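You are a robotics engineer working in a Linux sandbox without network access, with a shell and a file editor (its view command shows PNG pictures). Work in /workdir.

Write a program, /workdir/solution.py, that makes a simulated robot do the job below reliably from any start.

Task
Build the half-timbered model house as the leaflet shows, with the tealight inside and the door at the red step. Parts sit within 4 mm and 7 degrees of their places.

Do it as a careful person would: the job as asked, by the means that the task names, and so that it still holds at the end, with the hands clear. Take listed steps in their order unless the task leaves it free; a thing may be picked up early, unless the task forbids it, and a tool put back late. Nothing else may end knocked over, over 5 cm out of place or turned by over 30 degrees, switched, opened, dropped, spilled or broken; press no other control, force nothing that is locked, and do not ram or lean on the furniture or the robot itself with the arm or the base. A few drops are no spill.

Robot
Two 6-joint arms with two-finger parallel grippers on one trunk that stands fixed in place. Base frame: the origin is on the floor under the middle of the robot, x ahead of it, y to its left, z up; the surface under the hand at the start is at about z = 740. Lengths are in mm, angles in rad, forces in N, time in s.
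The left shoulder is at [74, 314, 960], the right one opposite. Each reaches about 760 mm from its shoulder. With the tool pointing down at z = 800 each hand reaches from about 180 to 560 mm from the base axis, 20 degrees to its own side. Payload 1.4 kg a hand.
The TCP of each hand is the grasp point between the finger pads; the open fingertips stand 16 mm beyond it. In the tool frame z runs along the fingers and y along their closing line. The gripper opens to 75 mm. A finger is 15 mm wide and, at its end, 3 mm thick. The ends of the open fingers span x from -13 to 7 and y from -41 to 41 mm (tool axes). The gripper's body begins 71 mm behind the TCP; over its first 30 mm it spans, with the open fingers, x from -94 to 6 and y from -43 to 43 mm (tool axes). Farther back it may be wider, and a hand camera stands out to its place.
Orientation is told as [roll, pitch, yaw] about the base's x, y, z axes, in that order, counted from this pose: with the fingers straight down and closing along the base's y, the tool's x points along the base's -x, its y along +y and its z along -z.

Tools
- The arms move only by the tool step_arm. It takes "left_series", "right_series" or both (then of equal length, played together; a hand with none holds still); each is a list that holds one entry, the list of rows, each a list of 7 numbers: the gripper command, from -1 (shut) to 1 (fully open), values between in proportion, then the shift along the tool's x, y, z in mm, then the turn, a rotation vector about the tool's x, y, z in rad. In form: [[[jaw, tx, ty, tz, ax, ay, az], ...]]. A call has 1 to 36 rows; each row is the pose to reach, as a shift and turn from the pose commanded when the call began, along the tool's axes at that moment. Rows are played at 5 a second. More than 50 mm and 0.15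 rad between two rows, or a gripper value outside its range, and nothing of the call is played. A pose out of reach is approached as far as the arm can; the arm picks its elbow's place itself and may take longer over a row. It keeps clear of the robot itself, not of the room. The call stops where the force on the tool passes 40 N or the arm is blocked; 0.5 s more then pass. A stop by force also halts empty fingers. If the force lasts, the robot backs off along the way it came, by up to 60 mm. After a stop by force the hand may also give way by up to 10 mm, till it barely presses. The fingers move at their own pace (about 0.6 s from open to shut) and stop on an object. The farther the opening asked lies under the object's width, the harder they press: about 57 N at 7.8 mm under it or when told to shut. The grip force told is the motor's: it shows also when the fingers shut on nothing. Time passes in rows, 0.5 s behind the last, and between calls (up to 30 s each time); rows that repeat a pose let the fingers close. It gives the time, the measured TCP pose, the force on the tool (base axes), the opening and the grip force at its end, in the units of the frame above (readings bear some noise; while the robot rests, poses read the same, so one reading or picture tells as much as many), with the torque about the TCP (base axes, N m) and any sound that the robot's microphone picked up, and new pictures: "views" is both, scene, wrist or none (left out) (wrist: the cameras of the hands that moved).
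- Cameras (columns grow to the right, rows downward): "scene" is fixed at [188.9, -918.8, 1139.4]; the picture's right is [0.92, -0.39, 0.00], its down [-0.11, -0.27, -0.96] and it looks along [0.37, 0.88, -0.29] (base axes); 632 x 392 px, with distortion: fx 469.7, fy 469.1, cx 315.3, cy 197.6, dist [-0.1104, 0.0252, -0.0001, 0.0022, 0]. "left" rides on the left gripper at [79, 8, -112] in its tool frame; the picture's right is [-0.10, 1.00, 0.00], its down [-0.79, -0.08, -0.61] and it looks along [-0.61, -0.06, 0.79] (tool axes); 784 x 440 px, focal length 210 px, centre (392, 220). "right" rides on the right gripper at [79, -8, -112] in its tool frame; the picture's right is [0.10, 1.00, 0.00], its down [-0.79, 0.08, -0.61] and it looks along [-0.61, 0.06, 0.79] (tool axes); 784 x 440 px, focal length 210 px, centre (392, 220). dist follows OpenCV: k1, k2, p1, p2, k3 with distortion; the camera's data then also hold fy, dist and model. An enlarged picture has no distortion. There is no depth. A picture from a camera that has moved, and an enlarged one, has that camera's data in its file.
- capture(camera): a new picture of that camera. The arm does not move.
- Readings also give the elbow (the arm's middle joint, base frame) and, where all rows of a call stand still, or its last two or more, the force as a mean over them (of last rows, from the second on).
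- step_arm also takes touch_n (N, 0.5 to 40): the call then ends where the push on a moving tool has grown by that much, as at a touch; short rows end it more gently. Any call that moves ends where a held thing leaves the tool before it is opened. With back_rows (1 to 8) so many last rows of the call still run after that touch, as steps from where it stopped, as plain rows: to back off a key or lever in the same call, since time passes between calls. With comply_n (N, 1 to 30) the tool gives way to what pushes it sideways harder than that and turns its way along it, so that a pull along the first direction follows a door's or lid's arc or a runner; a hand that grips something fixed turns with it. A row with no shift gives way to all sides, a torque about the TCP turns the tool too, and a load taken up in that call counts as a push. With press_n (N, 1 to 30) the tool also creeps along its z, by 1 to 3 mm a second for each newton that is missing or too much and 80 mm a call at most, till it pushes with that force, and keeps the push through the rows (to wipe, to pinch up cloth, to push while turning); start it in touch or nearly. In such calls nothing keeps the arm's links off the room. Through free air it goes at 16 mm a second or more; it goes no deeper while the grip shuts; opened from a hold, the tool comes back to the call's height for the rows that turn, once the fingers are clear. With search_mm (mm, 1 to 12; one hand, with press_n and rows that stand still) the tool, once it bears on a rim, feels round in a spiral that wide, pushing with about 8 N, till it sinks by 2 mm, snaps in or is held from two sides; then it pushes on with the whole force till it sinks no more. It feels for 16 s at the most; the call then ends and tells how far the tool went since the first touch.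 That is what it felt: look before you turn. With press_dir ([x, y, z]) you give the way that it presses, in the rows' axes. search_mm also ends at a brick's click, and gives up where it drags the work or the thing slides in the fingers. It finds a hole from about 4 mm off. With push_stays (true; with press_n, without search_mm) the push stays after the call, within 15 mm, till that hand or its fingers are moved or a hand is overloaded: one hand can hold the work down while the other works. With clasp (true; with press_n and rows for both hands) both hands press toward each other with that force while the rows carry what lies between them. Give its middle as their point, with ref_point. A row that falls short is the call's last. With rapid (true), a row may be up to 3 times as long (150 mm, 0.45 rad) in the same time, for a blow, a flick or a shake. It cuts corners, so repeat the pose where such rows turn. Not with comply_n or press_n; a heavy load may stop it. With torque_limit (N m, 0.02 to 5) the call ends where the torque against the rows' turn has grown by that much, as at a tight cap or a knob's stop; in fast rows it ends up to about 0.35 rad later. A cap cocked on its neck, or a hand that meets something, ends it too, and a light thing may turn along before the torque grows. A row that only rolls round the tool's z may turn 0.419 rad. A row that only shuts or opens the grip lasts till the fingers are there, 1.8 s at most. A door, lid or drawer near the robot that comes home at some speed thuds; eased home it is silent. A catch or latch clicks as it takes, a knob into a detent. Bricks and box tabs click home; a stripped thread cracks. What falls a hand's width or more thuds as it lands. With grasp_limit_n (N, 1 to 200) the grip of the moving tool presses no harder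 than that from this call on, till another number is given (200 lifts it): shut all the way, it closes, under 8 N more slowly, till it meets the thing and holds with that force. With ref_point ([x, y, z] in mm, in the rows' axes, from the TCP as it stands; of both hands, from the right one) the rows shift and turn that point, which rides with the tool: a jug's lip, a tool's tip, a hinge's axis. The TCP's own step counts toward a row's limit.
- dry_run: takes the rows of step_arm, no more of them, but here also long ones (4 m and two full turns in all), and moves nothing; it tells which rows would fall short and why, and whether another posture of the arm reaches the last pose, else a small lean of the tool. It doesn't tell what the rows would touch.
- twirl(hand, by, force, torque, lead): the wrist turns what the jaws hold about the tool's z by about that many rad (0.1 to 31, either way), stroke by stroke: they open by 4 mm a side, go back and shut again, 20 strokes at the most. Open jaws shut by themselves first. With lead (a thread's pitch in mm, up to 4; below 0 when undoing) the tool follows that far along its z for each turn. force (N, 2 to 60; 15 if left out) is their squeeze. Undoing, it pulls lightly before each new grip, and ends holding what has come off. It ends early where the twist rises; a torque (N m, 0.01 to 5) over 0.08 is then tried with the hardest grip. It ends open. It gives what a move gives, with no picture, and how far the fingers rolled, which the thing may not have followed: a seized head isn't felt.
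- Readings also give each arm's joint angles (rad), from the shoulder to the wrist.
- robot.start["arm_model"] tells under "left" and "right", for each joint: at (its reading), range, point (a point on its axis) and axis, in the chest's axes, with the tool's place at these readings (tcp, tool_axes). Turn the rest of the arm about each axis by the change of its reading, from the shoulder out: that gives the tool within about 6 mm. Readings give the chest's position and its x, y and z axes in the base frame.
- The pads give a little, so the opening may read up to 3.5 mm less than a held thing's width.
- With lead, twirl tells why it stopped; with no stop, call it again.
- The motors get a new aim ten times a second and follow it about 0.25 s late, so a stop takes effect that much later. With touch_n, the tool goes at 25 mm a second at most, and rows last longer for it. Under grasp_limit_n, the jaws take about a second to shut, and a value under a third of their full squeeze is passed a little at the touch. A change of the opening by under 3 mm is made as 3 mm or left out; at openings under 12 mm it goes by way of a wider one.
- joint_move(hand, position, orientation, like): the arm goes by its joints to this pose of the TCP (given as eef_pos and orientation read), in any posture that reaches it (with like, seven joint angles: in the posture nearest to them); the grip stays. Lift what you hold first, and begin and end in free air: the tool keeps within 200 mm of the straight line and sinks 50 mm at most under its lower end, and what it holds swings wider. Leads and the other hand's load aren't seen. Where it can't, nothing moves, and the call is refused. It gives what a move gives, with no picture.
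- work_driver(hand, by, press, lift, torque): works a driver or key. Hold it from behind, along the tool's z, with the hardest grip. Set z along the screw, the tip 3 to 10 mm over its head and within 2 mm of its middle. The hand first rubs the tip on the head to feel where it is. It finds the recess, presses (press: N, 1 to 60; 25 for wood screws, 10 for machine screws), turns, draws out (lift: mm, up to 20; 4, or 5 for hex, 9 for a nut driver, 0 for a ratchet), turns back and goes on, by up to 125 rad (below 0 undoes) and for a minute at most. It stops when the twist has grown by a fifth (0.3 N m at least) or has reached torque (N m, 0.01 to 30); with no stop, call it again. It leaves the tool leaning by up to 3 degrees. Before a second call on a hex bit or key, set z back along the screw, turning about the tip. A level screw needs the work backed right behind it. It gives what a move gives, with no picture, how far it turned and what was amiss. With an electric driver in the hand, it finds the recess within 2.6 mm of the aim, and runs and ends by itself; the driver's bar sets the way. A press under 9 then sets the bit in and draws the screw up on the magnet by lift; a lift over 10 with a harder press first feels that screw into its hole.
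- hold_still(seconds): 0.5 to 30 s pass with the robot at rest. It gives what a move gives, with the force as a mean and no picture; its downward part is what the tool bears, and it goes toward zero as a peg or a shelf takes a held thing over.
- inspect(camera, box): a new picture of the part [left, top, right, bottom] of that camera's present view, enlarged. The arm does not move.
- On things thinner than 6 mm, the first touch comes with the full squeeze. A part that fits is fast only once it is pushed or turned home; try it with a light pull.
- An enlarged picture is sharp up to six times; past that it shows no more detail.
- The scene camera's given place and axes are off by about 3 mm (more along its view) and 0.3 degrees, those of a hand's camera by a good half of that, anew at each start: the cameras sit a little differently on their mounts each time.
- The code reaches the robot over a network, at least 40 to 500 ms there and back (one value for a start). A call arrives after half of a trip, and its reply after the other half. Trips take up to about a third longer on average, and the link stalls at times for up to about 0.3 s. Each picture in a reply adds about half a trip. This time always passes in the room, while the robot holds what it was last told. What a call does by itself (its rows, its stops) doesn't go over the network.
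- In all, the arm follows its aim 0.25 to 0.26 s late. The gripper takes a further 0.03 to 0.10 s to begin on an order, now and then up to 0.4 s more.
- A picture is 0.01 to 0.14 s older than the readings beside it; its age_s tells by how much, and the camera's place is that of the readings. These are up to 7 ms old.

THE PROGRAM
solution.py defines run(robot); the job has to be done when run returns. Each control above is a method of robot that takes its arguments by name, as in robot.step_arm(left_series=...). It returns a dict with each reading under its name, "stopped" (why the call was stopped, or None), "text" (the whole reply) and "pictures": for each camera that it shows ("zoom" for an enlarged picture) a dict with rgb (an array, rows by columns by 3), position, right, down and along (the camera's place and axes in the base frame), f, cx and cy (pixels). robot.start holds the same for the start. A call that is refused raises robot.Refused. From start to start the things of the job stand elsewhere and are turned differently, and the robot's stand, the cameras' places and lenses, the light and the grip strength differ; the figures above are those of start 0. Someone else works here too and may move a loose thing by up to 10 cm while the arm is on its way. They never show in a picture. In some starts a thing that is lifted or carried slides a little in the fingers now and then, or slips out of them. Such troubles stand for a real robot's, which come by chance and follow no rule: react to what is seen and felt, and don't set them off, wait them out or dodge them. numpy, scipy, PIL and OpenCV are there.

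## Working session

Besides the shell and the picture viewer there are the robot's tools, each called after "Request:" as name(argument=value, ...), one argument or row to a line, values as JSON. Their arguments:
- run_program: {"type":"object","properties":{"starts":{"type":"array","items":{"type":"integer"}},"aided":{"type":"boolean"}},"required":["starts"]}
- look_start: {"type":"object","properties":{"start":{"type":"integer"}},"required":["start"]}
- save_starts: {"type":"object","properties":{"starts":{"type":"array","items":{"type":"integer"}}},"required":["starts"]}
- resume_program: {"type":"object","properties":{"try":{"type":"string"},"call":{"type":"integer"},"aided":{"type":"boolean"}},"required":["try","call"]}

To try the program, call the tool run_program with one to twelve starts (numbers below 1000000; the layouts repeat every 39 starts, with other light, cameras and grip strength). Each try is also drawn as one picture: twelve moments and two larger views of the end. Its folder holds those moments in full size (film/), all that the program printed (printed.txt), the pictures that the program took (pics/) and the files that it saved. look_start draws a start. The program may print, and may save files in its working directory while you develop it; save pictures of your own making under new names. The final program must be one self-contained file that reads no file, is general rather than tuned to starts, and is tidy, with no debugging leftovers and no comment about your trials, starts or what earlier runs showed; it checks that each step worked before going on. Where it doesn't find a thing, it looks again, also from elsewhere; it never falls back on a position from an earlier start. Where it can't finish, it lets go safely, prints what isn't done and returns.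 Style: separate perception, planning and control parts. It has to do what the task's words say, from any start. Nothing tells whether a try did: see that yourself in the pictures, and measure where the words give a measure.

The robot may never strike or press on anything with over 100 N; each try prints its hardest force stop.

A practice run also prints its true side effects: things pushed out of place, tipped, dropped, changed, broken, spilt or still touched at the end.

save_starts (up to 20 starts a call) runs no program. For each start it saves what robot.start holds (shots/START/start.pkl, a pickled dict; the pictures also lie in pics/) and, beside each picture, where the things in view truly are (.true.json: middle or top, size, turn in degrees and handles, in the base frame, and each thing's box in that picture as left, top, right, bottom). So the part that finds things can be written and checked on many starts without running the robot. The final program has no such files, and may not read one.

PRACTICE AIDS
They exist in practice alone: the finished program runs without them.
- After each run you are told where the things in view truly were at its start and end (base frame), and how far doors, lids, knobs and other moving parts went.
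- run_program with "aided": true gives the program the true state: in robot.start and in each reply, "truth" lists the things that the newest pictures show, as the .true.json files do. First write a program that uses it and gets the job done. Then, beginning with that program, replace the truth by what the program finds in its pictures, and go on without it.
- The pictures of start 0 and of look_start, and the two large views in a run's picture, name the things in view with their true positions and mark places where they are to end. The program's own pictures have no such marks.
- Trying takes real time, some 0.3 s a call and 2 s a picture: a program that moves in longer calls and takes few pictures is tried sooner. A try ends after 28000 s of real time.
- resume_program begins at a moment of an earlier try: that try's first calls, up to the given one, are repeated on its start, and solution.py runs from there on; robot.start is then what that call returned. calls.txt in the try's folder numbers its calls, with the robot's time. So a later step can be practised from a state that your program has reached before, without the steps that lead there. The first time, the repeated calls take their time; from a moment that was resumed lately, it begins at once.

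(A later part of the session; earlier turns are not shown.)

```bash
cd /workdir && cat src/40_world.py src/45_sight.py src/47_ground.py
```

```text
# ======================================================================
# Perception: one Kalman filter over the arms' errors and the poses of all things
# ======================================================================

OFFSET_ERROR = np.array([1.5, 3.5, 4.0, 3.0, 2.0, 1.5]) * DEG  # of each joint's reading
FLEX_ERROR = np.array([0.0, 2.0, 2.0, 2.0, 2.0, 0.0]) * DEG  # under the hand's weight
PLAY_ERROR = np.array([0.2, 0.12, 0.12, 0.12, 0.25, 0.25]) * DEG
FIT_FLOOR = spread([0.12] * 3, [0.12 * DEG] * 3)  # what no picture tells better
ON_TABLE = spread(150, 150, 0.3, 0.1 * DEG, 0.1 * DEG, 1.0)


def lying_doubt(place):
    """The doubt about a thing that lies somewhere on the table, in its own axes."""
    turn = adjoint(pose(rotation=place[:3, :3].T))
    return turn @ ON_TABLE @ turn.T


class Node:
    """A frame with an uncertain pose on its support: the room (None), a hand or a thing."""

    def __init__(self, support, place, slot):
        self.support, self.place, self.slot = support, place, slot

    @property
    def pose(self):
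        return self.place if self.support is None else self.support.pose @ self.place

    def jacobian(self, size):
        """How the filter's states move the frame, as twists in the base frame."""
        out = np.zeros((6, size)) if self.support is None else self.support.jacobian(size)
        out[:, self.slot] += adjoint(self.pose)
        return out

    def correct(self, change):
        self.place = self.place @ twist_pose(change[self.slot])


class Thing(Node):
    def __init__(self, kind, support, place, slot):
        super().__init__(support, place, slot)
        self.kind, self.built = kind, False


class Hand:
    """An arm's readings, and its offsets, flex and play, which lead from them to the truth."""

    def __init__(self, name, slot):
        self.name, self.side, self.slot = name, 1 if name == "right" else -1, slot
        self.errors = np.zeros(18)
        self.support = self.camera = self.tint = None
        self.read_joints, self.opening = np.zeros(6), FULL_OPENING

    def loads(self, q):
        """The lever that the hand's weight has on each joint, in 300 mm."""
        points, axes, tool = chain(q, self.side)
        arms = apply(tool, (-44, 0, -110))[..., None, :] - points
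        return (arms[..., 0] * axes[..., 1] - arms[..., 1] * axes[..., 0]) / 300

    def effects(self, q):
        """The joint errors that each state causes in this posture."""
        return np.hstack([np.eye(6), np.diag(self.loads(q)), np.eye(6)])

    def error_at(self, q):
        return self.errors[:6] + self.loads(q) * self.errors[6:12] + self.errors[12:]

    def reading_for(self, q):
        """What the joints read when they truly stand at these angles."""
        return q - self.error_at(q - self.error_at(q))

    def update(self):
        self.joints = self.read_joints + self.error_at(self.read_joints)
        self.pose = forward(self.joints, self.side)

    def jacobian(self, size):
        points, axes, _ = chain(self.joints, self.side)
        out = np.zeros((6, size))
        out[:, self.slot] = np.vstack([np.cross(points, axes).T, axes.T]) @ self.effects(self.read_joints)
        return out

    def correct(self, change):
        self.errors = self.errors + change[self.slot]
        self.update()


class World:
    def __init__(self):
        self.covariance = np.zeros((0, 0))
        self.nodes, self.things, self.hands = [], [], []

    def new_slot(self, covariance):
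        size = len(self.covariance)
        self.covariance = np.pad(self.covariance, (0, len(covariance)))
        self.covariance[size:, size:] = covariance
        return slice(size, size + len(covariance))

    def add_hand(self, name):
        hand = Hand(name, None)
        covariance = spread(OFFSET_ERROR, FLEX_ERROR, PLAY_ERROR)
        # The tool is turned by degrees, but displaced by some millimetres only.
        for q in (np.array([0.3, 0.4, 1.4, 1.3, 1.57, 0.0]), np.array([0.0, 0.9, 1.1, 0.7, 1.57, 0.0])):
            shift = tool_jacobian(q, hand.side)[:3] @ hand.effects(q)
            spreading = covariance @ shift.T
            covariance -= spreading @ np.linalg.solve(shift @ spreading + 7.0 ** 2 * np.eye(3), spreading.T)
        hand.slot = self.new_slot(covariance)
        self.nodes.append(hand)
        self.hands.append(hand)
        return hand

    def add_camera(self, support, place, covariance):
        self.nodes.append(Node(support, place, self.new_slot(covariance)))
        return self.nodes[-1]

    def add_thing(self, kind, support, place, covariance):
        self.things.append(Thing(kind, support, place, self.new_slot(covariance)))
        self.nodes.append(self.things[-1])
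        return self.things[-1]

    def take_readings(self, hand, joints, opening):
        """After a move, the play in the joints is in part a new one."""
        travel = np.abs(joints - hand.read_joints)
        if travel.max() > 1e-4:
            kept = np.exp(-travel / 0.5 - 0.15 * np.minimum(travel / 0.004, 1))
            play = np.arange(hand.slot.stop - 6, hand.slot.stop)
            self.covariance[play] *= kept[:, None]
            self.covariance[:, play] *= kept
            self.covariance[play, play] += (1 - kept ** 2) * PLAY_ERROR ** 2
            hand.errors[-6:] *= kept
        hand.read_joints, hand.opening = joints, opening
        hand.update()

    def relative_jacobian(self, node, other):
        """How the states move a frame against another, as twists in the frame itself."""
        size = len(self.covariance)
        return adjoint(inverse(node.pose)) @ (node.jacobian(size) - (0 if other is None else other.jacobian(size)))

    def doubt(self, node, other):
        jacobian = self.relative_jacobian(node, other)
        return jacobian @ self.covariance @ jacobian.T

    def loosen(self, node, covariance):
        self.covariance[node.slot, node.slot] += covariance

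    def reset(self, node, support, place, covariance):
        """Forgets what was known of a pose."""
        node.support, node.place = support, place
        self.covariance[node.slot] = self.covariance[:, node.slot] = 0
        self.loosen(node, covariance)

    def hand_over(self, node, support):
        """Lets a thing ride on another support from now on, where it is."""
        change = np.eye(len(self.covariance))
        change[node.slot] = self.relative_jacobian(node, support)
        node.place = node.pose if support is None else inverse(support.pose) @ node.pose
        node.support = support
        self.covariance = change @ self.covariance @ change.T

    def absorb(self, node, other, place, information, pull=None):
        """Takes in a measurement of a frame's pose in another frame."""
        pull = np.zeros(6) if pull is None else pull
        applied = np.zeros(len(self.covariance))
        for _ in range(4):
            jacobian = self.relative_jacobian(node, other)
            believed = node.pose if other is None else inverse(other.pose) @ node.pose
            miss = pose_twist(inverse(believed) @ place) + jacobian @ applied
            spreading = self.covariance @ jacobian.T
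            gain = spreading @ np.linalg.inv(np.eye(6) + information @ jacobian @ spreading)
            change = gain @ (information @ miss + pull) - applied
            for each in self.nodes:
                each.correct(change)
            applied += change
            if np.abs(jacobian @ change * [1, 1, 1, 100, 100, 100]).max() < 1.5:
                break
        self.covariance -= gain @ information @ spreading.T
        self.covariance = (self.covariance + self.covariance.T) / 2

    def absorb_fit(self, thing, camera, fit):
        """Takes in a fit, no surer than the floor allows about the middle of what was seen."""
        lever = adjoint(pose(fit.edges.rows[:, :3].mean(0)))
        soften = np.linalg.inv(np.eye(6) + fit.information @ lever @ FIT_FLOOR @ lever.T)
        self.absorb(thing, camera, fit.place, soften @ fit.information, soften @ fit.pull)

    def riders(self, support):
        return [thing for thing in self.things if thing.support is support]

    def group(self, thing):
        """A thing together with all that stands on it."""
        return Group([(thing.kind.shape, np.eye(4))] + [(rider.kind.shape, rider.place) for rider in self.riders(thing)])
# ======================================================================
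# Perception: keeping the world up to date from the hands' cameras
# ======================================================================

WORK_AREA = np.array([[110.0, -700.0], [860.0, 750.0]])
GOOD_FIT = 0.42
GOOD_MATCH = 0.3


def in_work_area(positions):
    return ((positions > WORK_AREA[0]) & (positions < WORK_AREA[1])).all(-1)


class View:
    """A picture from a hand's camera, with the readings that belong to it."""

    def __init__(self, picture, hand):
        self.picture, self.hand = picture, hand
        self.readings = hand.read_joints, hand.opening
        if hand.tint is None:
            hand.tint = table_tint(self.picture)

    def colours(self):
        return ColourView(self.picture, self.hand.tint)


class Sight:
    def __init__(self, world):
        self.world = world

    @contextlib.contextmanager
    def through(self, view):
        """Puts the hand where it was for this view, and gives its camera."""
        now = view.hand.read_joints, view.hand.opening
        self.world.take_readings(view.hand, *view.readings)
        yield view.hand.camera
        self.world.take_readings(view.hand, *now)

    def bodies(self, camera, without=()):
        """The hands and the known things, posed in a camera's frame."""
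        back = inverse(camera.pose)
        out = [(thing.kind.shape, back @ thing.pose) for thing in self.world.things if thing not in without]
        for hand in self.world.hands:
            out += [(shape, back @ hand.pose @ place) for shape, place in hand_bodies(hand.opening, FINGER_SHADES)
                    if shape is not CAMERA_MOUNT or camera is not hand.camera]
        return out

    def fit(self, view, thing, covariance=None):
        """Fits a thing, with all that stands on it, to a view."""
        camera = view.hand.camera
        if covariance is None:
            covariance = 1.5 * self.world.doubt(thing, camera) + spread([0.4] * 3, [0.3 * DEG] * 3)
        others = self.bodies(camera, [thing] + self.world.riders(thing)) + [(TABLE_TOP, inverse(camera.pose))]
        return fit_edges(view.picture, self.world.group(thing), inverse(camera.pose) @ thing.pose, covariance, others)

    def refine(self, view, thing, least=GOOD_FIT):
        """Measures a thing where it is believed to be, and tells whether it is there."""
        with self.through(view) as camera:
            fit = self.fit(view, thing)
            if fit.quality < least:
                return False
            self.world.absorb_fit(thing, camera, fit)
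        return True

    def follow(self, view, thing, leeway):
        """Measures a thing that may have shifted. Tells whether it is there; None if too little of it shows."""
        with self.through(view) as camera:
            fit = self.fit(view, thing)
            if fit.count < 30:
                return None
            wide = self.fit(view, thing, self.world.doubt(thing, camera) + leeway + spread([0.4] * 3, [0.3 * DEG] * 3))
            if wide.count >= 30 and wide.quality > max(fit.quality + 0.05, GOOD_FIT):
                self.world.loosen(thing, leeway)
                fit = wide
            if fit.quality < GOOD_FIT:
                return False
            self.world.absorb_fit(thing, camera, fit)
        return True

    def candidates(self, view, thing, templates, allowed):
        with self.through(view) as camera:
            known = self.bodies(camera, [thing] + self.world.riders(thing))
            view.colours.aim(camera.pose, silhouette(view.picture, known, 2))
            return [(score, place, view) for template in templates
                    for score, place in view.colours.search(template, allowed)]

    def try_candidate(self, view, thing, place):
        """Fits a thing near a pose that its colours suggest; also gives the match of its colours there."""
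        with self.through(view) as camera:
            self.world.reset(thing, None, place, lying_doubt(place))
            covariance = self.world.doubt(thing, camera)
            middle = thing.kind.shape.middle
            ray = unit(middle - apply(inverse(place), camera.pose[:3, 3]))
            across = (np.eye(3) - np.outer(ray, ray)) @ np.c_[np.eye(3), -skew(middle)]
            told = np.vstack([across / 4.0, np.r_[0, 0, 0, place[2, :3]] * thing.kind.shape.radius / 5.0])
            return self.fit(view, thing, np.linalg.inv(np.linalg.inv(covariance) + told.T @ told))

    def find(self, views, thing, allowed=in_work_area, rests=None):
        """Searches the views for a thing on the table, and tells whether it was found."""
        rests = rests or [pose((0, 0, TABLE_Z + thing.kind.stand))]
        before = thing.support, thing.place
        templates = [Template(self.world.group(thing), rest, 2 * np.pi / (len(thing.kind.turns) if rest[2, 2] > 0.99 else 1))
                     for rest in rests]
        found = [each for view in views for each in self.candidates(view, thing, templates, allowed)]
        found.sort(key=lambda each: -each[0])
        best = (0.0,)
        for score, place, view in found[:6]:
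            if score < GOOD_MATCH or score + 0.7 < best[0]:
                break
            for turn in (0, np.pi)[:1 + (thing.kind in LOPSIDED)]:
                turned = pose(place[:3, 3], rot_z(turn) @ place[:3, :3])
                fit = self.try_candidate(view, thing, turned)
                if fit.quality > GOOD_FIT and score + fit.quality > best[0]:
                    best = score + fit.quality, turned, view, fit
        if len(best) == 1:
            self.world.reset(thing, *before, ON_TABLE)
            return False
        _, place, view, fit = best
        with self.through(view) as camera:
            self.world.reset(thing, None, place, lying_doubt(place))
            self.world.absorb_fit(thing, camera, fit)
        for other in views:
            if other is not view:
                self.refine(other, thing, 0.55)
        return True


class Camera:
    """Takes enlarged pictures with a hand's camera."""

    def __init__(self, robot, world, hand):
        self.robot, self.world, self.hand = robot, world, hand
        self.full = Picture(robot.start["pictures"][hand.name])
        self.mount = inverse(forward(hand.read_joints, hand.side)) @ self.full.told
        hand.camera = world.add_camera(hand, self.mount, spread([2] * 3, [0.2 * DEG] * 3))

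    def view(self, box):
        picture = Picture(self.robot.inspect(camera=self.hand.name, box=[int(edge) for edge in box])["pictures"]["zoom"])
        self.world.take_readings(self.hand, joints_for(picture.told @ inverse(self.mount), self.hand.side), self.hand.opening)
        return View(picture, self.hand)

    def wide_view(self):
        width, height = self.full.size
        return self.view(np.array([0.194, 0, 0.806, 0.614]) * (width, height, width, height))

    def view_of(self, points, margin=12.0):
        """A view that just holds some points, with a margin in mm."""
        local = apply(inverse(self.hand.camera.pose), points)
        local[:, 2] = np.maximum(local[:, 2], 30)
        pixels, rims = self.full.project(local), self.full.f * margin / local[:, 2:]
        low, high = np.maximum((pixels - rims).min(0), 0), np.minimum((pixels + rims).max(0), self.full.size)
        half = self.full.size / 2 * np.clip(((high - low) / self.full.size).max(), 1 / 6, 1)
        middle = np.clip((low + high) / 2, half, self.full.size - half)
        return self.view(np.r_[middle - half, middle + half])
# ======================================================================
# Perception: where the table is, and what stands on it apart from the kit
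# ======================================================================

CELL = 5.0
MAP_LOW = np.array([-300.0, -1000.0])
MAP_SIZE = np.array([280, 400])
MAP_POINTS = MAP_LOW + CELL * (np.stack(np.indices(MAP_SIZE), -1) + 0.5)
FAR_SIDE = 680.0  # beyond this, what isn't seen to be clear counts as taken


def cells_of(points):
    return np.clip(((points[..., :2] - MAP_LOW) / CELL).astype(int), 0, MAP_SIZE - 1)


def look_up(field, points):
    cells = cells_of(points)
    return field[cells[..., 0], cells[..., 1]]


def disc(radius):
    return cv2.getStructuringElement(cv2.MORPH_ELLIPSE, (2 * round(radius / CELL) + 1,) * 2)


def distance_within(mask):
    """How far each cell of a mask lies from the nearest one outside it."""
    return CELL * cv2.distanceTransform(np.uint8(mask), cv2.DIST_L2, 5)


class Ground:
    """The table's outline, and the heights that foreign things on it may have."""

    def __init__(self, sight, views):
        self.outlooks = [self.outlook(sight, view) for view in views]
        clear = self.seen_through(MAP_POINTS, TABLE_Z)
        _, patches, stats, _ = cv2.connectedComponentsWithStats(cv2.erode(np.uint8(clear), disc(15)))
        table = np.argwhere(np.isin(patches, 1 + np.flatnonzero(stats[1:, 4] > 0.2 * stats[1:, 4].max())))
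        outline = cv2.fillConvexPoly(np.zeros(MAP_SIZE, np.uint8), cv2.convexHull(np.int32(table[:, ::-1])), 1)
        self.inland = distance_within(outline)

        foreign = ~clear & ((outline > 0) | (MAP_POINTS[..., 0] > FAR_SIDE))
        foreign = cv2.morphologyEx(np.uint8(foreign), cv2.MORPH_OPEN, disc(10)) > 0
        heights = np.minimum(30 + 2.5 * distance_within(foreign), 350)[foreign]
        for level in np.arange(15, 350, 15):
            heights[self.seen_through(MAP_POINTS[foreign], TABLE_Z + level) & (heights > level)] = level
        self.heights = np.full(MAP_SIZE, TABLE_Z, np.float32)
        self.heights[foreign] += heights

    @staticmethod
    def outlook(sight, view):
        """The pixels that show bare table or a known thing."""
        with sight.through(view) as camera:
            hands = sight.bodies(camera, sight.world.things)
            known = silhouette(view.picture, sight.bodies(camera), 6)
            either = cv2.morphologyEx(np.uint8(view.colours.bare | known), cv2.MORPH_OPEN, np.ones((7, 7), np.uint8))
            return view.picture, inverse(camera.pose), (either > 0) & ~silhouette(view.picture, hands, 8)

    def seen_through(self, positions, height):
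        free = np.zeros(positions.shape[:-1], bool)
        for picture, back, open_pixels in self.outlooks:
            pixels = picture.project(apply(back, np.insert(positions, 2, height, -1)))
            inside = picture.shows(pixels, 0)
            columns, rows = np.rint(pixels[inside]).astype(int).T
            free[inside] |= open_pixels[rows, columns]
        return free
```

```bash
cd /workdir && cat src/50_room.py src/55_plan.py
```

```text
# ======================================================================
# Planning: keeping clear of things
# ======================================================================

TRAVEL_GAP = 15.0
LINK_GAP = 55.0
NEAR = 10.0  # clearances beyond this are all as good
STAND = Shape([block(-100, 166, -435, 435, 795, 850, HAND)])
PILLAR = Shape([prism(circle(65, sides=8), -110, 130, HAND)])
LINK_BALL = Shape([prism(circle(45, sides=8), -45, 45, HAND)])
JOINT_WEIGHTS = np.array([450.0, 450.0, 350.0, 250.0, 200.0, 150.0])  # mm of travel for one rad


def raise_to_top(heights, shape, place):
    """Raises a height map to the top of a shape."""
    for solid in shape.solids:
        corners = apply(place, solid.corners)
        (i0, j0), (i1, j1) = cells_of(corners.min(0) - CELL), cells_of(corners.max(0) + CELL) + 1
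        normals = solid.planes[:, :3] @ place[:3, :3].T
        offsets = solid.planes[:, 3] + normals @ place[:3, 3] + 0.55 * CELL * np.hypot(*normals[:, :2].T)
        rise = np.where(np.abs(normals[:, 2]) < 1e-6, 1e-6, normals[:, 2])
        levels = (offsets - MAP_POINTS[i0:i1, j0:j1] @ normals[:, :2].T) / rise
        top = levels[..., rise > 0].min(-1, initial=corners[:, 2].max())
        bottom = levels[..., rise < 0].max(-1, initial=corners[:, 2].min())
        heights[i0:i1, j0:j1] = np.maximum(heights[i0:i1, j0:j1], np.where(top >= bottom, top, 0))


def probe_depth(probing, probed, places):
    """How near the edges of one shape, at these poses in another's frame, come to that other."""
    points = apply(places, probing.probes).reshape(-1, 3)
    points = points[((points > probed.low - NEAR) & (points < probed.high + NEAR)).all(1)]
    return probed.depths(points).min() if len(points) else NEAR


def clearance(movers, tools, bodies):
    """How near shapes that ride on the tool come to the bodies, over these poses of the tool."""
    least = NEAR
    for shape, inner in movers:
        places = tools @ inner
        corners = apply(places, shape.corners)
        low, high = corners.min((0, 1)) - NEAR, corners.max((0, 1)) + NEAR
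        for body in bodies:
            if (body.low < high).all() and (body.high > low).all():
                within = body.back @ places
                least = min(least, probe_depth(shape, body.shape, within), probe_depth(body.shape, shape, inverse(within)))
                if least < 0:
                    return least
    return least


def cover_of(movers):
    return np.vstack([apply(inner, shape.cover) for shape, inner in movers])


class Body:
    """A shape that stands still."""

    def __init__(self, shape, place):
        self.shape, self.place, self.back = shape, place, inverse(place)
        corners = apply(place, shape.corners)
        self.low, self.high = corners.min(0), corners.max(0)


class Room:
    """What one arm has to keep clear of: exactly near things, and by height maps on the way."""

    def __init__(self, hand, floor, bodies, heights=None):
        self.hand, self.floor, self.bodies = hand, floor, bodies
        self.heights = floor.copy() if heights is None else heights
        for body in bodies if heights is None else ():
            raise_to_top(self.heights, body.shape, body.place)

    def including(self, body):
        heights = self.heights.copy()
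        raise_to_top(heights, body.shape, body.place)
        return Room(self.hand, self.floor, self.bodies + [body], heights)

    def hand_ceiling(self):
        heights = self.heights.copy()
        raise_to_top(heights, PILLAR, pose(arm_base(self.hand.side)))
        return cv2.dilate(heights, disc(TRAVEL_GAP)) + TRAVEL_GAP

    def link_ceiling(self):
        return cv2.dilate(self.heights, disc(LINK_GAP)) + LINK_GAP

    def link_headroom(self, points):
        balls = link_balls(points)
        return (balls[..., 2] - look_up(self.link_ceiling, balls)).min(-1)

    def headroom(self, q, cover):
        """How far the arm, and these points on its tool, stay above what travel has to clear."""
        points, _, tools = chain(q, self.hand.side)
        moved = apply(tools, cover)
        return np.minimum((moved[..., 2] - look_up(self.hand_ceiling, moved)).min(-1), self.link_headroom(points))

    def floor_clearance(self, movers, tools):
        moved = apply(tools, cover_of(movers))
        corners = apply(tools, np.vstack([apply(inner, shape.corners) for shape, inner in movers]))
        return min((moved[..., 2] - look_up(self.floor, moved)).min(), corners[..., 2].min() - TABLE_Z)

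    def way_to_free_air(self, tool, guided, direction, cover, least):
        """Offsets that lead the tool by a guided shift, and then along a direction, into free air."""
        first = np.linspace(0, 1, 2 + int(np.linalg.norm(guided) / 15))[:, None] * guided
        offsets = np.vstack([first, guided + np.arange(6, 220, 6)[:, None] * direction])
        q = joints_for(shifted(tool, offsets), self.hand.side)
        within = np.cumprod(joint_room(self.hand.reading_for(q)) > 0).sum()
        earliest = len(first) - 1 + int(np.ceil(least / 6))
        if within <= earliest:
            return None
        free = np.flatnonzero(self.headroom(q[earliest:within], cover) >= 0)
        if not len(free) or self.link_headroom(chain(q[0], self.hand.side)[0]) < -8:
            return None
        return offsets[:earliest + free[0] + 1], len(first) - 1

    def route(self, start, goal, cover):
        """Corners of a path in joint angles, and how deep it dips below the travel clearance."""
        allowance = np.minimum(self.headroom(np.array([start, goal]), cover), 0)

        def dip(a, b):
            q = np.linspace(a, b, int(np.linalg.norm((b - a) * JOINT_WEIGHTS) / 12) + 2)
            from_ends = np.linalg.norm((q[:, None] - [start, goal]) * JOINT_WEIGHTS, axis=2)
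            return max(0.0, (np.where(from_ends < 50, allowance, 0).min(1) - self.headroom(q, cover)).max() - 1)

        if dip(start, goal) == 0:
            return [start, goal], 0.0
        rng = np.random.default_rng(0)
        shares = np.clip(rng.uniform(-0.4, 1.4, (260, 1)), 0, 1)
        jitter = rng.normal(size=(260, 6)) * [0.15, 0.2, 0.3, 0.3, 0.15, 0.2] + [0, -0.35, 0.1, 0.05, 0, 0]
        nodes = np.clip(start + shares * (goal - start) + jitter * rng.uniform(0.2, 1.5, (260, 1)),
                        JOINT_LOW + 0.1, JOINT_HIGH - 0.1)
        nodes = np.vstack([start, goal, nodes[self.headroom(nodes, cover) > 10][:70]])
        lengths = np.linalg.norm((nodes[:, None] - nodes) * JOINT_WEIGHTS, axis=2) + 40
        dips = {}
        while True:
            previous = dijkstra(lengths, indices=1, return_predecessors=True)[1]
            path = [0]
            while path[-1] != 1:
                path.append(previous[path[-1]])
            edges = [tuple(sorted(edge)) for edge in zip(path, path[1:])]
            fresh = [edge for edge in edges if edge not in dips]
            for i, j in fresh:
                dips[i, j] = dip(nodes[i], nodes[j])
                lengths[i, j] = lengths[j, i] = lengths[i, j] + 400 * dips[i, j]
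            if not fresh or len(dips) > 500:
                return list(nodes[path]), max(dips[edge] for edge in edges)
# ======================================================================
# Planning: which hand takes a part how, and the ways to and from it
# ======================================================================

LEANS = np.arange(-70, 71, 10) * DEG
SLACK_TURNS = np.array([-45, -30, -15, 15, 30, 45]) * DEG  # the closing fingers turn a loose part
SLACK_TILTS = np.array([-9, -6, -3, 3, 6, 9]) * DEG  # a racked part gives way in its slot
REGRASP_COST = 2.5
ENTRY_GAP = 3.0
HAND_CORNERS = np.vstack([PALM.corners, CAMERA_MOUNT.corners])


class Goal:
    """A pose for a part on a support (None: the table), which guides it over the given depth."""

    def __init__(self, support, place, depth, final=False):
        self.support, self.place, self.depth, self.final = support, place, depth, final

    @property
    def pose(self):
        return self.place if self.support is None else self.support.pose @ self.place

    def variants(self, kind):
        return [Goal(self.support, self.place @ turn, self.depth, self.final) for turn in kind.turns]


class Grips:
    """Ways to hold a kind of part: the tool's poses in the part's frame, with widths and costs."""

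    def __init__(self, kind):
        rows = [(point, angle - np.pi / 2 + flip, lean, width, cost + 0.7 * (lean / (45 * DEG)) ** 2)
                for point, angle, width, cost in kind.holds for flip in (0, np.pi) for lean in LEANS]
        self.pads, rolls, leans, self.widths, self.costs = (np.array(column, float) for column in zip(*rows))
        turns = rot_z(rolls) @ rot_y(leans) @ FINGERS_DOWN
        self.tools = pose(self.pads - PAD * turns[:, :, 2], turns)


grips_for = functools.cache(Grips)


def guided_depth(thing):
    """How far a thing has to be drawn out of where it is."""
    if thing.support is None:
        return 0.0
    return thing.kind.depth if thing.support.kind is PLINTH else RACK_DEPTH


def posture_costs(hand, tools):
    """The cost of reaching each tool pose; infinite where the arm can't."""
    q = joints_for(tools, hand.side)
    costs = np.full(q.shape[:-1], np.inf)
    near = joint_room(q) > -0.12
    q = q[near]
    room = joint_room(q - hand.error_at(q))
    costs[near] = np.where(room > 0, 1.5 * np.maximum(1 - room / 0.4, 0) ** 2 + 0.4 * (q[:, 4] - np.pi / 2) ** 2, np.inf)
    return costs


def station_costs(room, tools, ways, depth):
    """Rough costs of working at these tool poses, with a part that is guided along the ways."""
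    costs = posture_costs(room.hand, shifted(tools, ways * (depth + (45 if depth > 50 else 18))))
    near = np.isfinite(costs)
    corners = apply(tools[near], HAND_CORNERS)
    clear = (corners[..., 2] - look_up(room.heights, corners)).min(-1) > 0
    costs[near] = np.where(clear, (costs[near] + posture_costs(room.hand, tools[near])) / 2, np.inf)
    return costs


def tightness(distance, least):
    return np.inf if distance < least else 1.5 * max(0.0, 1 - distance / NEAR) ** 2


class Leg:
    """Corners of a way from a station into free air, as shifts of the tool, and the hand's opening on it."""

    def __init__(self, cost=np.inf, corners=(), opening=FULL_OPENING):
        self.cost, self.corners, self.opening = cost, corners, opening


def empty_leg(room, part, tool, openings):
    """The best way for the open hand to a part that stands in the room, or away from it."""
    across = tool[:3, 1]
    upward = unit(UP - across * across[2])
    directions = [-tool[:3, 2]] + ([upward] if upward @ tool[:3, 2] > -0.97 else [])
    best, crowded = Leg(), room.including(part)
    for (opening, cost), direction in itertools.product(openings, directions):
        movers = hand_bodies(opening)
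        way = cost < best.cost and crowded.way_to_free_air(tool, np.zeros(3), direction, cover_of(movers), 30)
        if not way:
            continue
        tools = shifted(tool, way[0][1::2])
        cost += np.linalg.norm(way[0][-1]) / 400
        cost += tightness(min(room.floor_clearance(movers[2:], tools), clearance(movers[2:], tools, crowded.bodies)), 3.5)
        if cost < best.cost and min(room.floor_clearance(movers[:2], tools), clearance(movers[:2], tools, [part])) > 0.4:
            cost += tightness(clearance(movers[:2], tools, room.bodies), 2.0)
            if cost < best.cost:
                best = Leg(cost, [way[0][-1]], opening)
    return best


def laden_leg(room, kind, grip, width, tool, depth):
    """The best way for a hand with a part in it between free air and the part's seat."""
    held = [(kind.hull, inverse(grip))]
    movers = hand_bodies(width)
    out = (tool @ inverse(grip))[:3, 2] if depth else UP
    home = unit((arm_base(room.hand.side) - tool[:3, 3]) * [1, 1, 0])
    guided = out * (depth + ENTRY_GAP)
    for cost, direction in ((0.0, out), (0.2, unit(UP + 0.5 * home)), (0.4, unit(UP + 1.5 * home))):
        way = room.way_to_free_air(tool, guided, direction, cover_of(movers + held), 10)
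        if not way:
            continue
        offsets, entry = way
        tools = shifted(tool, offsets)
        if clearance(held, tools[entry::2], room.bodies) < 1.2:
            continue
        cost += tightness(min(room.floor_clearance(movers[2:], tools[:1]), clearance(movers[2:], tools[::2], room.bodies)), 3.5)
        cost += tightness(clearance(movers[:2], tools[::2], room.bodies), 2.0)
        if np.isfinite(cost):
            return Leg(cost, [guided, offsets[-1]], width)
    return Leg()


class Taking:
    """A hand takes a part: the grip that it ends with, and the tool's pose on the part as it lies."""

    def __init__(self, room, kind, place, depth, grip, station, width, cost):
        self.hand, self.grip, self.station, self.width = room.hand, grip, station, width
        tool = place @ station
        slack = gap(grip, station)[1]
        gaps = (FULL_OPENING,) if slack > 12 * DEG else (24, 14)
        self.approach = empty_leg(room, Body(kind.hull, place), tool,
                                  [(min(width + extra, FULL_OPENING), 0.6 * k) for k, extra in enumerate(gaps)])
        self.lift = laden_leg(room, kind, grip, width, tool, depth) if np.isfinite(self.approach.cost) else Leg()
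        self.cost = cost + self.approach.cost + self.lift.cost


class Setting:
    """A hand sets a part down at a goal."""

    def __init__(self, room, kind, goal, grip, width, cost=0.0):
        self.hand, self.goal = room.hand, goal
        tool = goal.pose @ grip
        self.entry = laden_leg(room, kind, grip, width, tool, goal.depth)
        openings = [(min(width + extra, FULL_OPENING), 0.4 * k) for k, extra in enumerate((18, 11))]
        self.retreat = empty_leg(room, Body(kind.hull, goal.pose), tool, openings) if np.isfinite(self.entry.cost) else Leg()
        self.cost = cost + self.entry.cost + self.retreat.cost


class Takings:
    """All ways for one hand to take a part that lies at a given pose, checked only when asked for."""

    def __init__(self, room, kind, place, depth, slack=True):
        self.room, self.kind, self.place, self.depth = room, kind, place, depth
        self.grips = grips = grips_for(kind)
        tweaks = [(np.eye(3), 0.0)]
        if slack and depth == 0 and len(kind.turns) < 4:
            tweaks += [(rot_exp(place[2, :3] * angle), 1.5 + abs(angle) / (15 * DEG)) for angle in SLACK_TURNS]
        elif slack and depth == RACK_DEPTH:
            along = np.cross(grips.tools[:, :3, 1], UP)
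            tweaks += [(Rotation.from_rotvec(along * angle).as_matrix(), 0.3 + (angle / (4.5 * DEG)) ** 2) for angle in SLACK_TILTS]
        self.stations = np.array([turned_about(grips.tools, grips.pads, turn) for turn, _ in tweaks])
        self.rough = station_costs(room, place @ self.stations, place[:3, 2] if depth else UP, depth)
        self.rough += grips.costs + np.array([cost for _, cost in tweaks])[:, None]
        self.costs = self.rough.min(0)
        self.checked = {}

    def check(self, number):
        """The best real taking with this grip; its cost replaces the rough one."""
        if number not in self.checked:
            grips = self.grips
            tries = [Taking(self.room, self.kind, self.place, self.depth, grips.tools[number], self.stations[k, number],
                            grips.widths[number], self.rough[k, number])
                     for k in np.argsort(self.rough[:, number])[:2] if np.isfinite(self.rough[k, number])]
            self.checked[number] = min(tries, key=lambda each: each.cost)
            self.costs[number] = self.checked[number].cost
        return self.checked[number]


class Settings:
    """All ways for one hand to set a part down at a goal, checked only when asked for."""

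    def __init__(self, room, kind, goal, wanted=slice(None)):
        self.room, self.kind, self.goals, self.grips = room, kind, goal.variants(kind), grips_for(kind)
        tools = np.array([each.pose for each in self.goals])[:, None] @ self.grips.tools[wanted]
        self.costs = np.full((len(self.goals), len(self.grips.tools)), np.inf)
        self.costs[:, wanted] = station_costs(room, tools, goal.pose[:3, 2], goal.depth)
        self.checked = {}

    def check(self, turn, number):
        if (turn, number) not in self.checked:
            self.checked[turn, number] = Setting(self.room, self.kind, self.goals[turn], self.grips.tools[number],
                                                 self.grips.widths[number], self.costs[turn, number])
            self.costs[turn, number] = self.checked[turn, number].cost
        return self.checked[turn, number]


class Transfer:
    def __init__(self, taking=None, setting=None):
        self.taking, self.setting = taking, setting
        self.cost = np.inf if taking is None else taking.cost + setting.cost


def rough_cost(pairs):
    return min((takings.costs + settings.costs).min() for takings, settings in pairs)


def best_transfer(pairs, most=60, limit=np.inf):
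    """The cheapest transfer among pairs of takings and settings of the same hand."""
    best = Transfer()
    for _ in range(most):
        totals = [takings.costs + settings.costs for takings, settings in pairs]
        pick = int(np.argmin([total.min() for total in totals]))
        if totals[pick].min() >= min(best.cost - 0.5, limit):
            break
        (takings, settings), (turn, number) = pairs[pick], np.unravel_index(totals[pick].argmin(), totals[pick].shape)
        if np.isfinite(takings.check(number).cost):
            best = min(best, Transfer(takings.check(number), settings.check(turn, number)), key=lambda each: each.cost)
    return best


class Planner:
    def __init__(self, world, ground):
        self.world, self.ground = world, ground
        self.waiting = {}  # for each hand, the joint angles at which it waits while the other works

    def room(self, hand, without=(), other_joints=None):
        """The room for one hand, without some things; things in a hand don't count."""
        other, = (each for each in self.world.hands if each is not hand)
        points, _, tool = chain(self.waiting[other] if other_joints is None else other_joints, other.side)
        bodies = [Body(thing.kind.hull, thing.pose) for thing in self.world.things
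                  if thing not in without and thing.support not in self.world.hands and thing.pose[2, 3] > 0]
        bodies += [Body(STAND, np.eye(4)), Body(PILLAR, pose(arm_base(other.side)))]
        bodies += [Body(shape, tool @ inner) for shape, inner in hand_bodies(FULL_OPENING)]
        bodies += [Body(LINK_BALL, pose(centre)) for centre in link_balls(points)]
        return Room(hand, self.ground.heights, bodies)

    def takings(self, thing):
        return [Takings(self.room(hand, [thing]), thing.kind, thing.pose, guided_depth(thing)) for hand in self.world.hands]

    @staticmethod
    def pairs(all_takings, goal):
        return [(takings, Settings(takings.room, takings.kind, goal, np.isfinite(takings.costs))) for takings in all_takings]

    def next_transfer(self, things, goals):
        """Which of the like things to move next, toward which of the goals, and how."""
        takings = [self.takings(thing) for thing in things]
        pairs = [[self.pairs(each, goal) for goal in goals] for each in takings]
        rough = np.minimum([[rough_cost(each) for each in row] for row in pairs], 20)
        matched = sorted(zip(*linear_sum_assignment(rough ** 2)), key=lambda match: rough[match])
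        best = (np.inf, None, None, None)
        for i, j in matched:
            transfer = best_transfer(pairs[i][j], limit=best[0])
            if transfer.cost < best[0]:
                best = transfer.cost, things[i], goals[j], transfer
            if best[0] < 2 * REGRASP_COST:
                return best[1:]
        for i, j in matched:
            cost, transfer = self.regrasp(things[i], takings[i], goals[j], best[0])
            if cost < best[0]:
                return things[i], goals[j], transfer
        return best[1:]

    def rests_for(self, thing, room):
        """Goals at which a part can be left standing for a new grip."""
        kind = thing.kind
        racks = [(rack, place) for rack in self.world.things for racked, place in RACKED.get(rack.kind, ())
                 if np.allclose(racked.hull.high[:2], kind.hull.high[:2]) and kind.depth == racked.depth]
        if racks:
            turns = np.arange(2) * np.pi / 2 if kind.stand else [0]
            goals = [Goal(rack, place @ pose(rotation=rot_z(turn)), RACK_DEPTH) for rack, place in racks for turn in turns
                     if all(gap(rider.place, place)[0] > 15 for rider in self.world.riders(rack) if rider is not thing)]
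            return goals + [Goal(each.support, each.place @ pose(rotation=rot_z(np.pi)), each.depth)
                            for each in goals if len(kind.turns) == 1]
        rng = np.random.default_rng(0)
        places = pose(np.c_[rng.uniform((200, -520), (560, 520), (1500, 2)), np.full(1500, TABLE_Z + kind.stand)],
                      rot_z(rng.uniform(-np.pi, np.pi, 1500)))
        points = apply(places, kind.hull.cover)
        free = np.minimum(distance_within(room.heights <= TABLE_Z), self.ground.inland + 10)
        return [Goal(None, place, 0.0) for place in places[look_up(free, points).min(1) > 22][:120]]

    def regrasp(self, thing, takings, goal, limit=np.inf):
        """The cost of reaching a goal by way of a rest, and the transfer to that rest."""
        kind = thing.kind
        for each in takings:
            for number in np.argsort(each.costs)[:25]:
                if np.isfinite(each.costs[number]) and sum(np.isfinite(t.cost) for t in each.checked.values()) < 8:
                    each.check(number)
            each.costs[[number not in each.checked for number in range(len(each.costs))]] = np.inf
        finals = [Settings(each.room, kind, goal) for each in takings]
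        options = []
        for rest in self.rests_for(thing, takings[0].room):
            first = self.pairs(takings, rest)
            if rough_cost(first) < limit:
                second = [(Takings(each.room, kind, rest.pose, rest.depth, False), each) for each in finals]
                options.append((rough_cost(first) + rough_cost(second) + REGRASP_COST, first, second))
        best = limit, Transfer()
        for rough, first, second in sorted(options, key=lambda option: option[0])[:12]:
            if rough > best[0] - 1.5:
                break
            there = best_transfer(first, 12)
            cost = there.cost + REGRASP_COST + (best_transfer(second, 20).cost if there.cost < best[0] else 0)
            if cost < best[0]:
                best = cost, there
        return best

    def setting_for(self, hand, thing, goals):
        """The best way to set down a held thing as it now sits in the fingers."""
        room, grip = self.room(hand), inverse(thing.place)
        costs = [station_costs(room, (goal.pose @ grip)[None], goal.pose[:3, 2], goal.depth)[0] for goal in goals]
        tries = [Setting(room, thing.kind, goals[k], grip, hand.opening, costs[k])
                 for k in np.argsort(costs)[:8] if np.isfinite(costs[k])]
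        return min((each for each in tries if np.isfinite(each.cost)), key=lambda each: each.cost, default=None)
```

```bash
cd /workdir && cat src/57_site.py src/60_control.py
```

```text
# ======================================================================
# Planning: where the house is built, and where the cameras look from
# ======================================================================

RING_WIDTH = 46.2


def ring_grips():
    """Poses of the tool on the plinth, with the fingertips just over the board beside the ring."""
    rolls, leans = (grid.ravel() for grid in np.meshgrid(np.arange(18) * 20 * DEG, np.arange(-4, 5) * 10 * DEG))
    turns = rot_z(rolls) @ rot_y(leans) @ FINGERS_DOWN
    lowest = np.c_[7 * np.sign(-turns[:, 2, 0].round(6)), 0 * leans, 16 + 0 * leans]
    return pose((0, 0, BOARD_Z + 1) - (turns @ lowest[..., None])[..., 0], turns), 1.5 * (leans / (40 * DEG)) ** 2


def site_costs(planner, sites, steps):
    """How hard the steps would be with the plinth at each site."""
    total = np.zeros(len(sites))
    for step in steps:
        for kind in dict.fromkeys(kind for kind, _ in step if len(kind.turns) < 4):
            things = [thing for thing in planner.world.things if thing.kind is kind and not thing.built]
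            if not things:
                continue
            grips = grips_for(kind)
            places = np.array([[place @ turn for turn in kind.turns] for each, place in step if each is kind])
            seats = sites[:, None, None] @ places
            seats = shifted(seats, seats[..., :3, 2] * (kind.depth + (45 if kind.depth > 50 else 18)))
            costs = np.full((len(sites), len(places), len(things)), 25.0)
            for hand, takings in zip(planner.world.hands, zip(*(planner.takings(thing) for thing in things))):
                wanted = np.unique(np.r_[[np.argsort(each.costs)[:14] for each in takings]].ravel().tolist()
                                   + np.argsort(grips.costs)[:14].tolist())
                setting = posture_costs(hand, seats[:, :, :, None] @ grips.tools[wanted]).min(2)
                for k, each in enumerate(takings):
                    taking = np.minimum(each.costs[wanted], grips.costs[wanted] + 2 * REGRASP_COST)
                    costs[:, :, k] = np.minimum(costs[:, :, k], (setting + taking).min(-1))
            total += [matrix[linear_sum_assignment(matrix)].sum() for matrix in costs]
    return total


class Slide:
    """A hand draws the plinth over the table by its ring."""

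    def __init__(self, hand, station, approach, path):
        self.hand, self.station, self.approach, self.path = hand, station, approach, path


def plan_slide(planner, plinth, steps):
    """A slide to where the arms reach all places of the house well; None where staying is as good."""
    rooms = [planner.room(hand, [plinth]) for hand in planner.world.hands]
    heights = np.minimum(rooms[0].heights, rooms[1].heights)
    free = np.minimum(distance_within(heights <= TABLE_Z), planner.ground.inland + 25)
    rim = PLINTH.hull.probes[PLINTH.hull.probes[:, 2] < 1]
    rng = np.random.default_rng(0)
    sites = pose(np.c_[rng.uniform((250, -140), (440, 200), (2500, 2)), np.full(2500, plinth.pose[2, 3])],
                 rot_z(yaw_of(plinth.pose) + rng.uniform(-100, 100, 2500) * DEG))
    gaps = look_up(free, apply(sites, rim)).min(1)
    sites, gaps = (np.concatenate([[first], rest[gaps > 20][:260]]) for first, rest in ((plinth.pose, sites), (40, gaps)))
    costs = site_costs(planner, sites, steps) + np.maximum(45 - gaps, 0) / 12
    costs[1:] += [1 + 0.004 * distance + 0.6 * angle for distance, angle in (gap(plinth.pose, site) for site in sites[1:])]

    at_start = look_up(free, apply(plinth.pose, rim)).min()
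    shares = np.linspace(0, 1, 13)
    stations, grip_costs = ring_grips()
    for number in np.argsort(costs)[:60]:
        if number == 0:
            return None
        shift, turn = sites[number][:3, 3] - plinth.pose[:3, 3], wrap(yaw_of(sites[number]) - yaw_of(plinth.pose))
        for lag in (0, 0.3, 0.6):
            path = pose(plinth.pose[:3, 3] + np.minimum(shares / (1 - lag / 2), 1)[:, None] * shift,
                        rot_z(yaw_of(plinth.pose) + turn * np.maximum(shares - lag, 0) / (1 - lag)))
            if (look_up(free, apply(path, rim)).min(1) < np.minimum(at_start - 1 + 30 * shares, 15)).any():
                continue
            tools = path[:, None] @ stations
            totals = np.array([posture_costs(room.hand, tools).max(0) + grip_costs
                               + np.where(np.ptp(joints_for(tools, room.hand.side)[..., 5], axis=0) < 3, 0, np.inf)
                               for room in rooms])
            for side, grip in zip(*np.unravel_index(np.argsort(totals, axis=None)[:4], totals.shape)):
                if totals[side, grip] < 3 and clearance(hand_bodies(FULL_OPENING), tools[:, grip], rooms[side].bodies) > 6:
                    approach = empty_leg(rooms[side], Body(PLINTH.hull, plinth.pose), tools[0, grip], [(RING_WIDTH + 24, 0)])
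                    if np.isfinite(approach.cost):
                        return Slide(rooms[side].hand, stations[grip], approach, path)
    return None


def viewpoint(room, cover, target, distance, elevation, penalty=None, seed=0):
    """Joint angles from which the hand's camera has a free view of a point."""
    hand, rng, count = room.hand, np.random.default_rng(seed), 5000
    distances = distance * rng.uniform(0.8, 1.3, count)
    elevations = np.clip(elevation + rng.normal(0, 0.2, count), 0.25, 1.5)
    aside = rng.uniform((-0.6, 0.1), (0.6, 0.55), (count, 2))  # of the point in the picture, away from the fingers
    toward = rot_z(rng.uniform(-np.pi, np.pi, count)) @ rot_y(np.pi / 2 + elevations)
    turns = toward @ rot_z(np.pi / 2 + rng.normal(0, 0.7, count)) @ rot_y(aside[:, 0]) @ rot_x(-aside[:, 1])
    q = joints_for(pose(target - toward[:, :, 2] * distances[:, None], turns) @ inverse(hand.camera.place), hand.side)
    costs = 3 * np.log(distances / distance) ** 2 + 3 * (elevations - elevation) ** 2 + 0.3 * (q[:, 4] - np.pi / 2) ** 2
    near = joint_room(q) > 0.2
    q, costs = q[near], costs[near]
    costs += np.linalg.norm((q - hand.joints) * JOINT_WEIGHTS, axis=1) / 1500 + (0 if penalty is None else penalty(q))
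    best = np.argsort(costs)[:150]
    best = best[room.headroom(q[best], cover) > 25] if len(best) else best
    return q[best[0]] if len(best) else None


def waiting_joints(room, house):
    """A posture out of the other arm's way, with the house in view."""
    side = room.hand.side

    def in_the_way(q):
        points, _, tools = chain(q, side)
        spots = np.concatenate([points[:, 2:5], apply(tools, HAND_CORNERS), tools[:, None, :3, 3]], 1)
        return np.maximum(300 + side * spots[..., 1].T, 0).max(0) / 30 + np.maximum(tools[:, 0, 3] - 380, 0) / 100

    return viewpoint(room, cover_of(hand_bodies(FULL_OPENING)), apply(house, (0, 0, 80)), 450, 30 * DEG, in_the_way)
# ======================================================================
# Control: moving the soft arms along planned ways
# ======================================================================

ROW_SHIFT, ROW_TURN, MOST_ROWS = 44.0, 0.13, 36
STIFFNESS = np.array([65.0, 75.0, 70.0, 40.0, 10.0, 10.0]) * 1000  # N mm for one rad
FRICTION = np.array([4.5, 15.0, 9.0, 5.0, 9.0, 8.0]) / 1000  # how far a joint lags its command
SHAKE = np.array([6.0, 16.0, -13.0, 8.0, 10.0, 8.0]) / 1000  # just frees every joint
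DYING_SHAKE = np.array([2.2, -2.0, 1.8, -1.6, 1.4, -1.2, 1.0, 0.0])[:, None] * SHAKE


class Trouble(Exception):
    """A step didn't go as planned."""


def read_pose(reply, name):
    return pose(reply[name + "_eef_pos"], Rotation.from_euler("xyz", reply[name + "_orientation"]).as_matrix() @ FINGERS_DOWN)


def paced(path, side, pace):
    """Picks rows from a dense path of joint angles, easing in and out; at pace 1 they are the longest allowed."""
    tools = forward(path, side)
    shifts = np.linalg.norm(np.diff(tools[:, :3, 3], axis=0), axis=1)
    turns = np.linalg.norm(np.diff(tools[:, :3, :3], axis=0), axis=(1, 2)) * ROOT_HALF
    effort = np.r_[0, np.cumsum(np.maximum(shifts / ROW_SHIFT, turns / ROW_TURN) + 1e-9)]
    for count in itertools.count(1):
        steps = np.minimum(pace, 0.35 * np.minimum(np.arange(1, count + 1), np.arange(count, 0, -1)))
        if steps.sum() >= effort[-1]:
            marks = np.cumsum(steps) / steps.sum() * effort[-1]
            return np.stack([np.interp(marks, effort, column) for column in path.T], 1)


def against_friction(start, rows):
    """Leads each joint by its lag, in the direction in which it is about to move."""
    before, after = np.vstack([start, start, rows])[:len(rows)], np.vstack([rows, rows[-1], rows[-1]])[2:]
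    return rows + FRICTION * np.clip((after - before) / (0.3 * FRICTION), -1, 1)


class Arm:
    """Commands one arm. Rows are joint angles as the motors read them; poses are true ones."""

    def __init__(self, robot, world, hand):
        self.robot, self.world, self.hand = robot, world, hand
        self.command, self.command_known = read_pose(robot.start, hand.name), False
        self.jaw, self.sag = FULL_OPENING, np.zeros(3)
        self.take_in(robot.start)

    def take_in(self, reply):
        joints = joints_for(read_pose(reply, self.hand.name), self.hand.side)
        self.world.take_readings(self.hand, joints, reply[self.hand.name + "_width"])

    def take_command(self):
        """Makes the present pose the commanded one, from which all rows count."""
        self.command = forward(self.hand.read_joints, self.hand.side)
        angles = Rotation.from_matrix(self.command[:3, :3] @ FINGERS_DOWN).as_euler("xyz")
        with contextlib.suppress(self.robot.Refused):
            self.take_in(self.robot.joint_move(hand=self.hand.name, position=self.command[:3, 3].tolist(),
                                               orientation=angles.tolist()))
            self.command_known = True

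    def play(self, rows, jaws=None, **options):
        tools = list(shifted(forward(np.asarray(rows), self.hand.side), self.sag))
        jaws = [self.jaw] * len(tools) if jaws is None else list(jaws)
        while tools:
            series, last = [], self.command
            while tools and len(series) < MOST_ROWS and gap(self.command, last)[1] < 2.4:
                share = 1 / max(1.0, *np.divide(gap(last, tools[0]), (49.0, 0.147)))
                self.jaw = jaws[0] if share < 1 else jaws.pop(0)
                last = blend(last, tools[0], share) if share < 1 else tools.pop(0)
                series.append([float(2 * self.jaw / FULL_OPENING - 1), *pose_twist(inverse(self.command) @ last).tolist()])
            reply = self.robot.step_arm(**{self.hand.name + "_series": [series]}, **options)
            self.command = last
            self.take_in(reply)
            if reply["stopped"] or "out of reach" in reply["text"]:
                self.command, self.command_known = read_pose(reply, self.hand.name), False
                raise Trouble(f"the {self.hand.name} arm stopped: {reply['stopped'] or 'out of reach'}")

    def rows_for(self, tools):
        rows = self.hand.reading_for(joints_for(tools, self.hand.side))
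        if joint_room(rows).min() < -0.05:
            raise Trouble(f"the {self.hand.name} arm can't reach that far")
        return rows

    def travel(self, corners, opening=None):
        """Follows a path of true joint angles through free air."""
        if not self.command_known:
            self.take_command()
        path = np.vstack([np.linspace(a, b, 40) for a, b in zip(corners, corners[1:])])
        rows = paced(self.hand.reading_for(path), self.hand.side, 1.0)
        rows = np.vstack([against_friction(self.hand.read_joints, rows), rows[-1]])
        half = len(rows) // 2
        self.play(rows, [self.jaw] * half + [self.jaw if opening is None else opening] * (len(rows) - half))

    def straight_rows(self, tools, pace):
        rows, at = [], self.hand.pose
        for tool in tools:
            path = self.rows_for(np.array([blend(at, tool, share) for share in np.linspace(0, 1, 12)]))
            rows.append(against_friction(path[0], paced(path, self.hand.side, pace)))
            at = tool
        return np.vstack(rows), path[-1]

    def glide(self, *tools, pace=0.35):
        """Moves the tool along straight lines."""
        rows, end = self.straight_rows(tools, pace)
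        self.play(np.vstack([rows, rows[-1], end]))

    def settle(self, tool, point=(0, 0, 0), within=1.0, pace=0.35, tries=3):
        """Brings a point on the tool to rest at its place, shaking the joints free of their friction."""
        rows, end = self.straight_rows([tool], pace)
        for attempt in range(tries):
            lead_in = rows if attempt == 0 and gap(self.hand.pose, tool)[0] > 6 else np.zeros((0, 6))
            self.play(np.vstack([lead_in, end + DYING_SHAKE]))
            miss = apply(tool, point) - apply(self.hand.pose, point)
            self.sag = np.clip(self.sag + 0.2 * miss.clip(-3, 3), -8, 8)
            if np.linalg.norm(miss) < within:
                break

    def lead_for(self, joints, force, point=(0, 0, 0), torque=(0, 0, 0)):
        """How far the commands have to lead the joints for a point on the tool to push with a force."""
        arm = forward(joints, self.hand.side)[:3, :3] @ point
        return tool_jacobian(joints, self.hand.side).T @ np.r_[force, np.cross(arm, force) + torque] / STIFFNESS

    def press(self, tools, forces, point=(0, 0, 0), shake=1.3):
        """Goes through poses and pushes, one for each row, with shaking joints."""
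        rows = self.rows_for(np.array(tools)) + [self.lead_for(self.hand.joints, force, point) for force in forces]
        self.play(np.vstack([rows + shake * SHAKE * (-1.0) ** np.arange(len(rows))[:, None], rows[-1]]))

    def haul(self, tools, drag, radius, lift):
        """Draws a gripped load along a path against its friction, which acts at about this radius."""
        rows = paced(self.rows_for(tools), self.hand.side, 0.25)
        rows = np.vstack([self.hand.read_joints, rows])
        places = forward(rows, self.hand.side)
        shifts = np.diff(places[:, :3, 3], axis=0) * (1, 1, 0)
        spins = np.array([yaw_of(b @ inverse(a)) for a, b in zip(places, places[1:])])
        slips = drag * unit(np.c_[shifts, radius * spins])
        leads = np.array([self.lead_for(row, slip[:3] + lift * UP, torque=radius * slip[3] * UP)
                          for row, slip in zip(rows[1:], slips)])
        ramp = rows[0] + np.linspace(0.25, 1, 4)[:, None] * leads[0]
        self.play(np.vstack([ramp, against_friction(rows[0], rows[1:]) + leads]))

    def relax(self):
        self.play([self.hand.read_joints])

    def set_jaw(self, opening, **options):
        """Opens or shuts the fingers while the arm stays as it is."""
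        row = joints_for(shifted(self.command, -self.sag), self.hand.side)
        self.play([row] * 2, [opening] * 2, **options)
```

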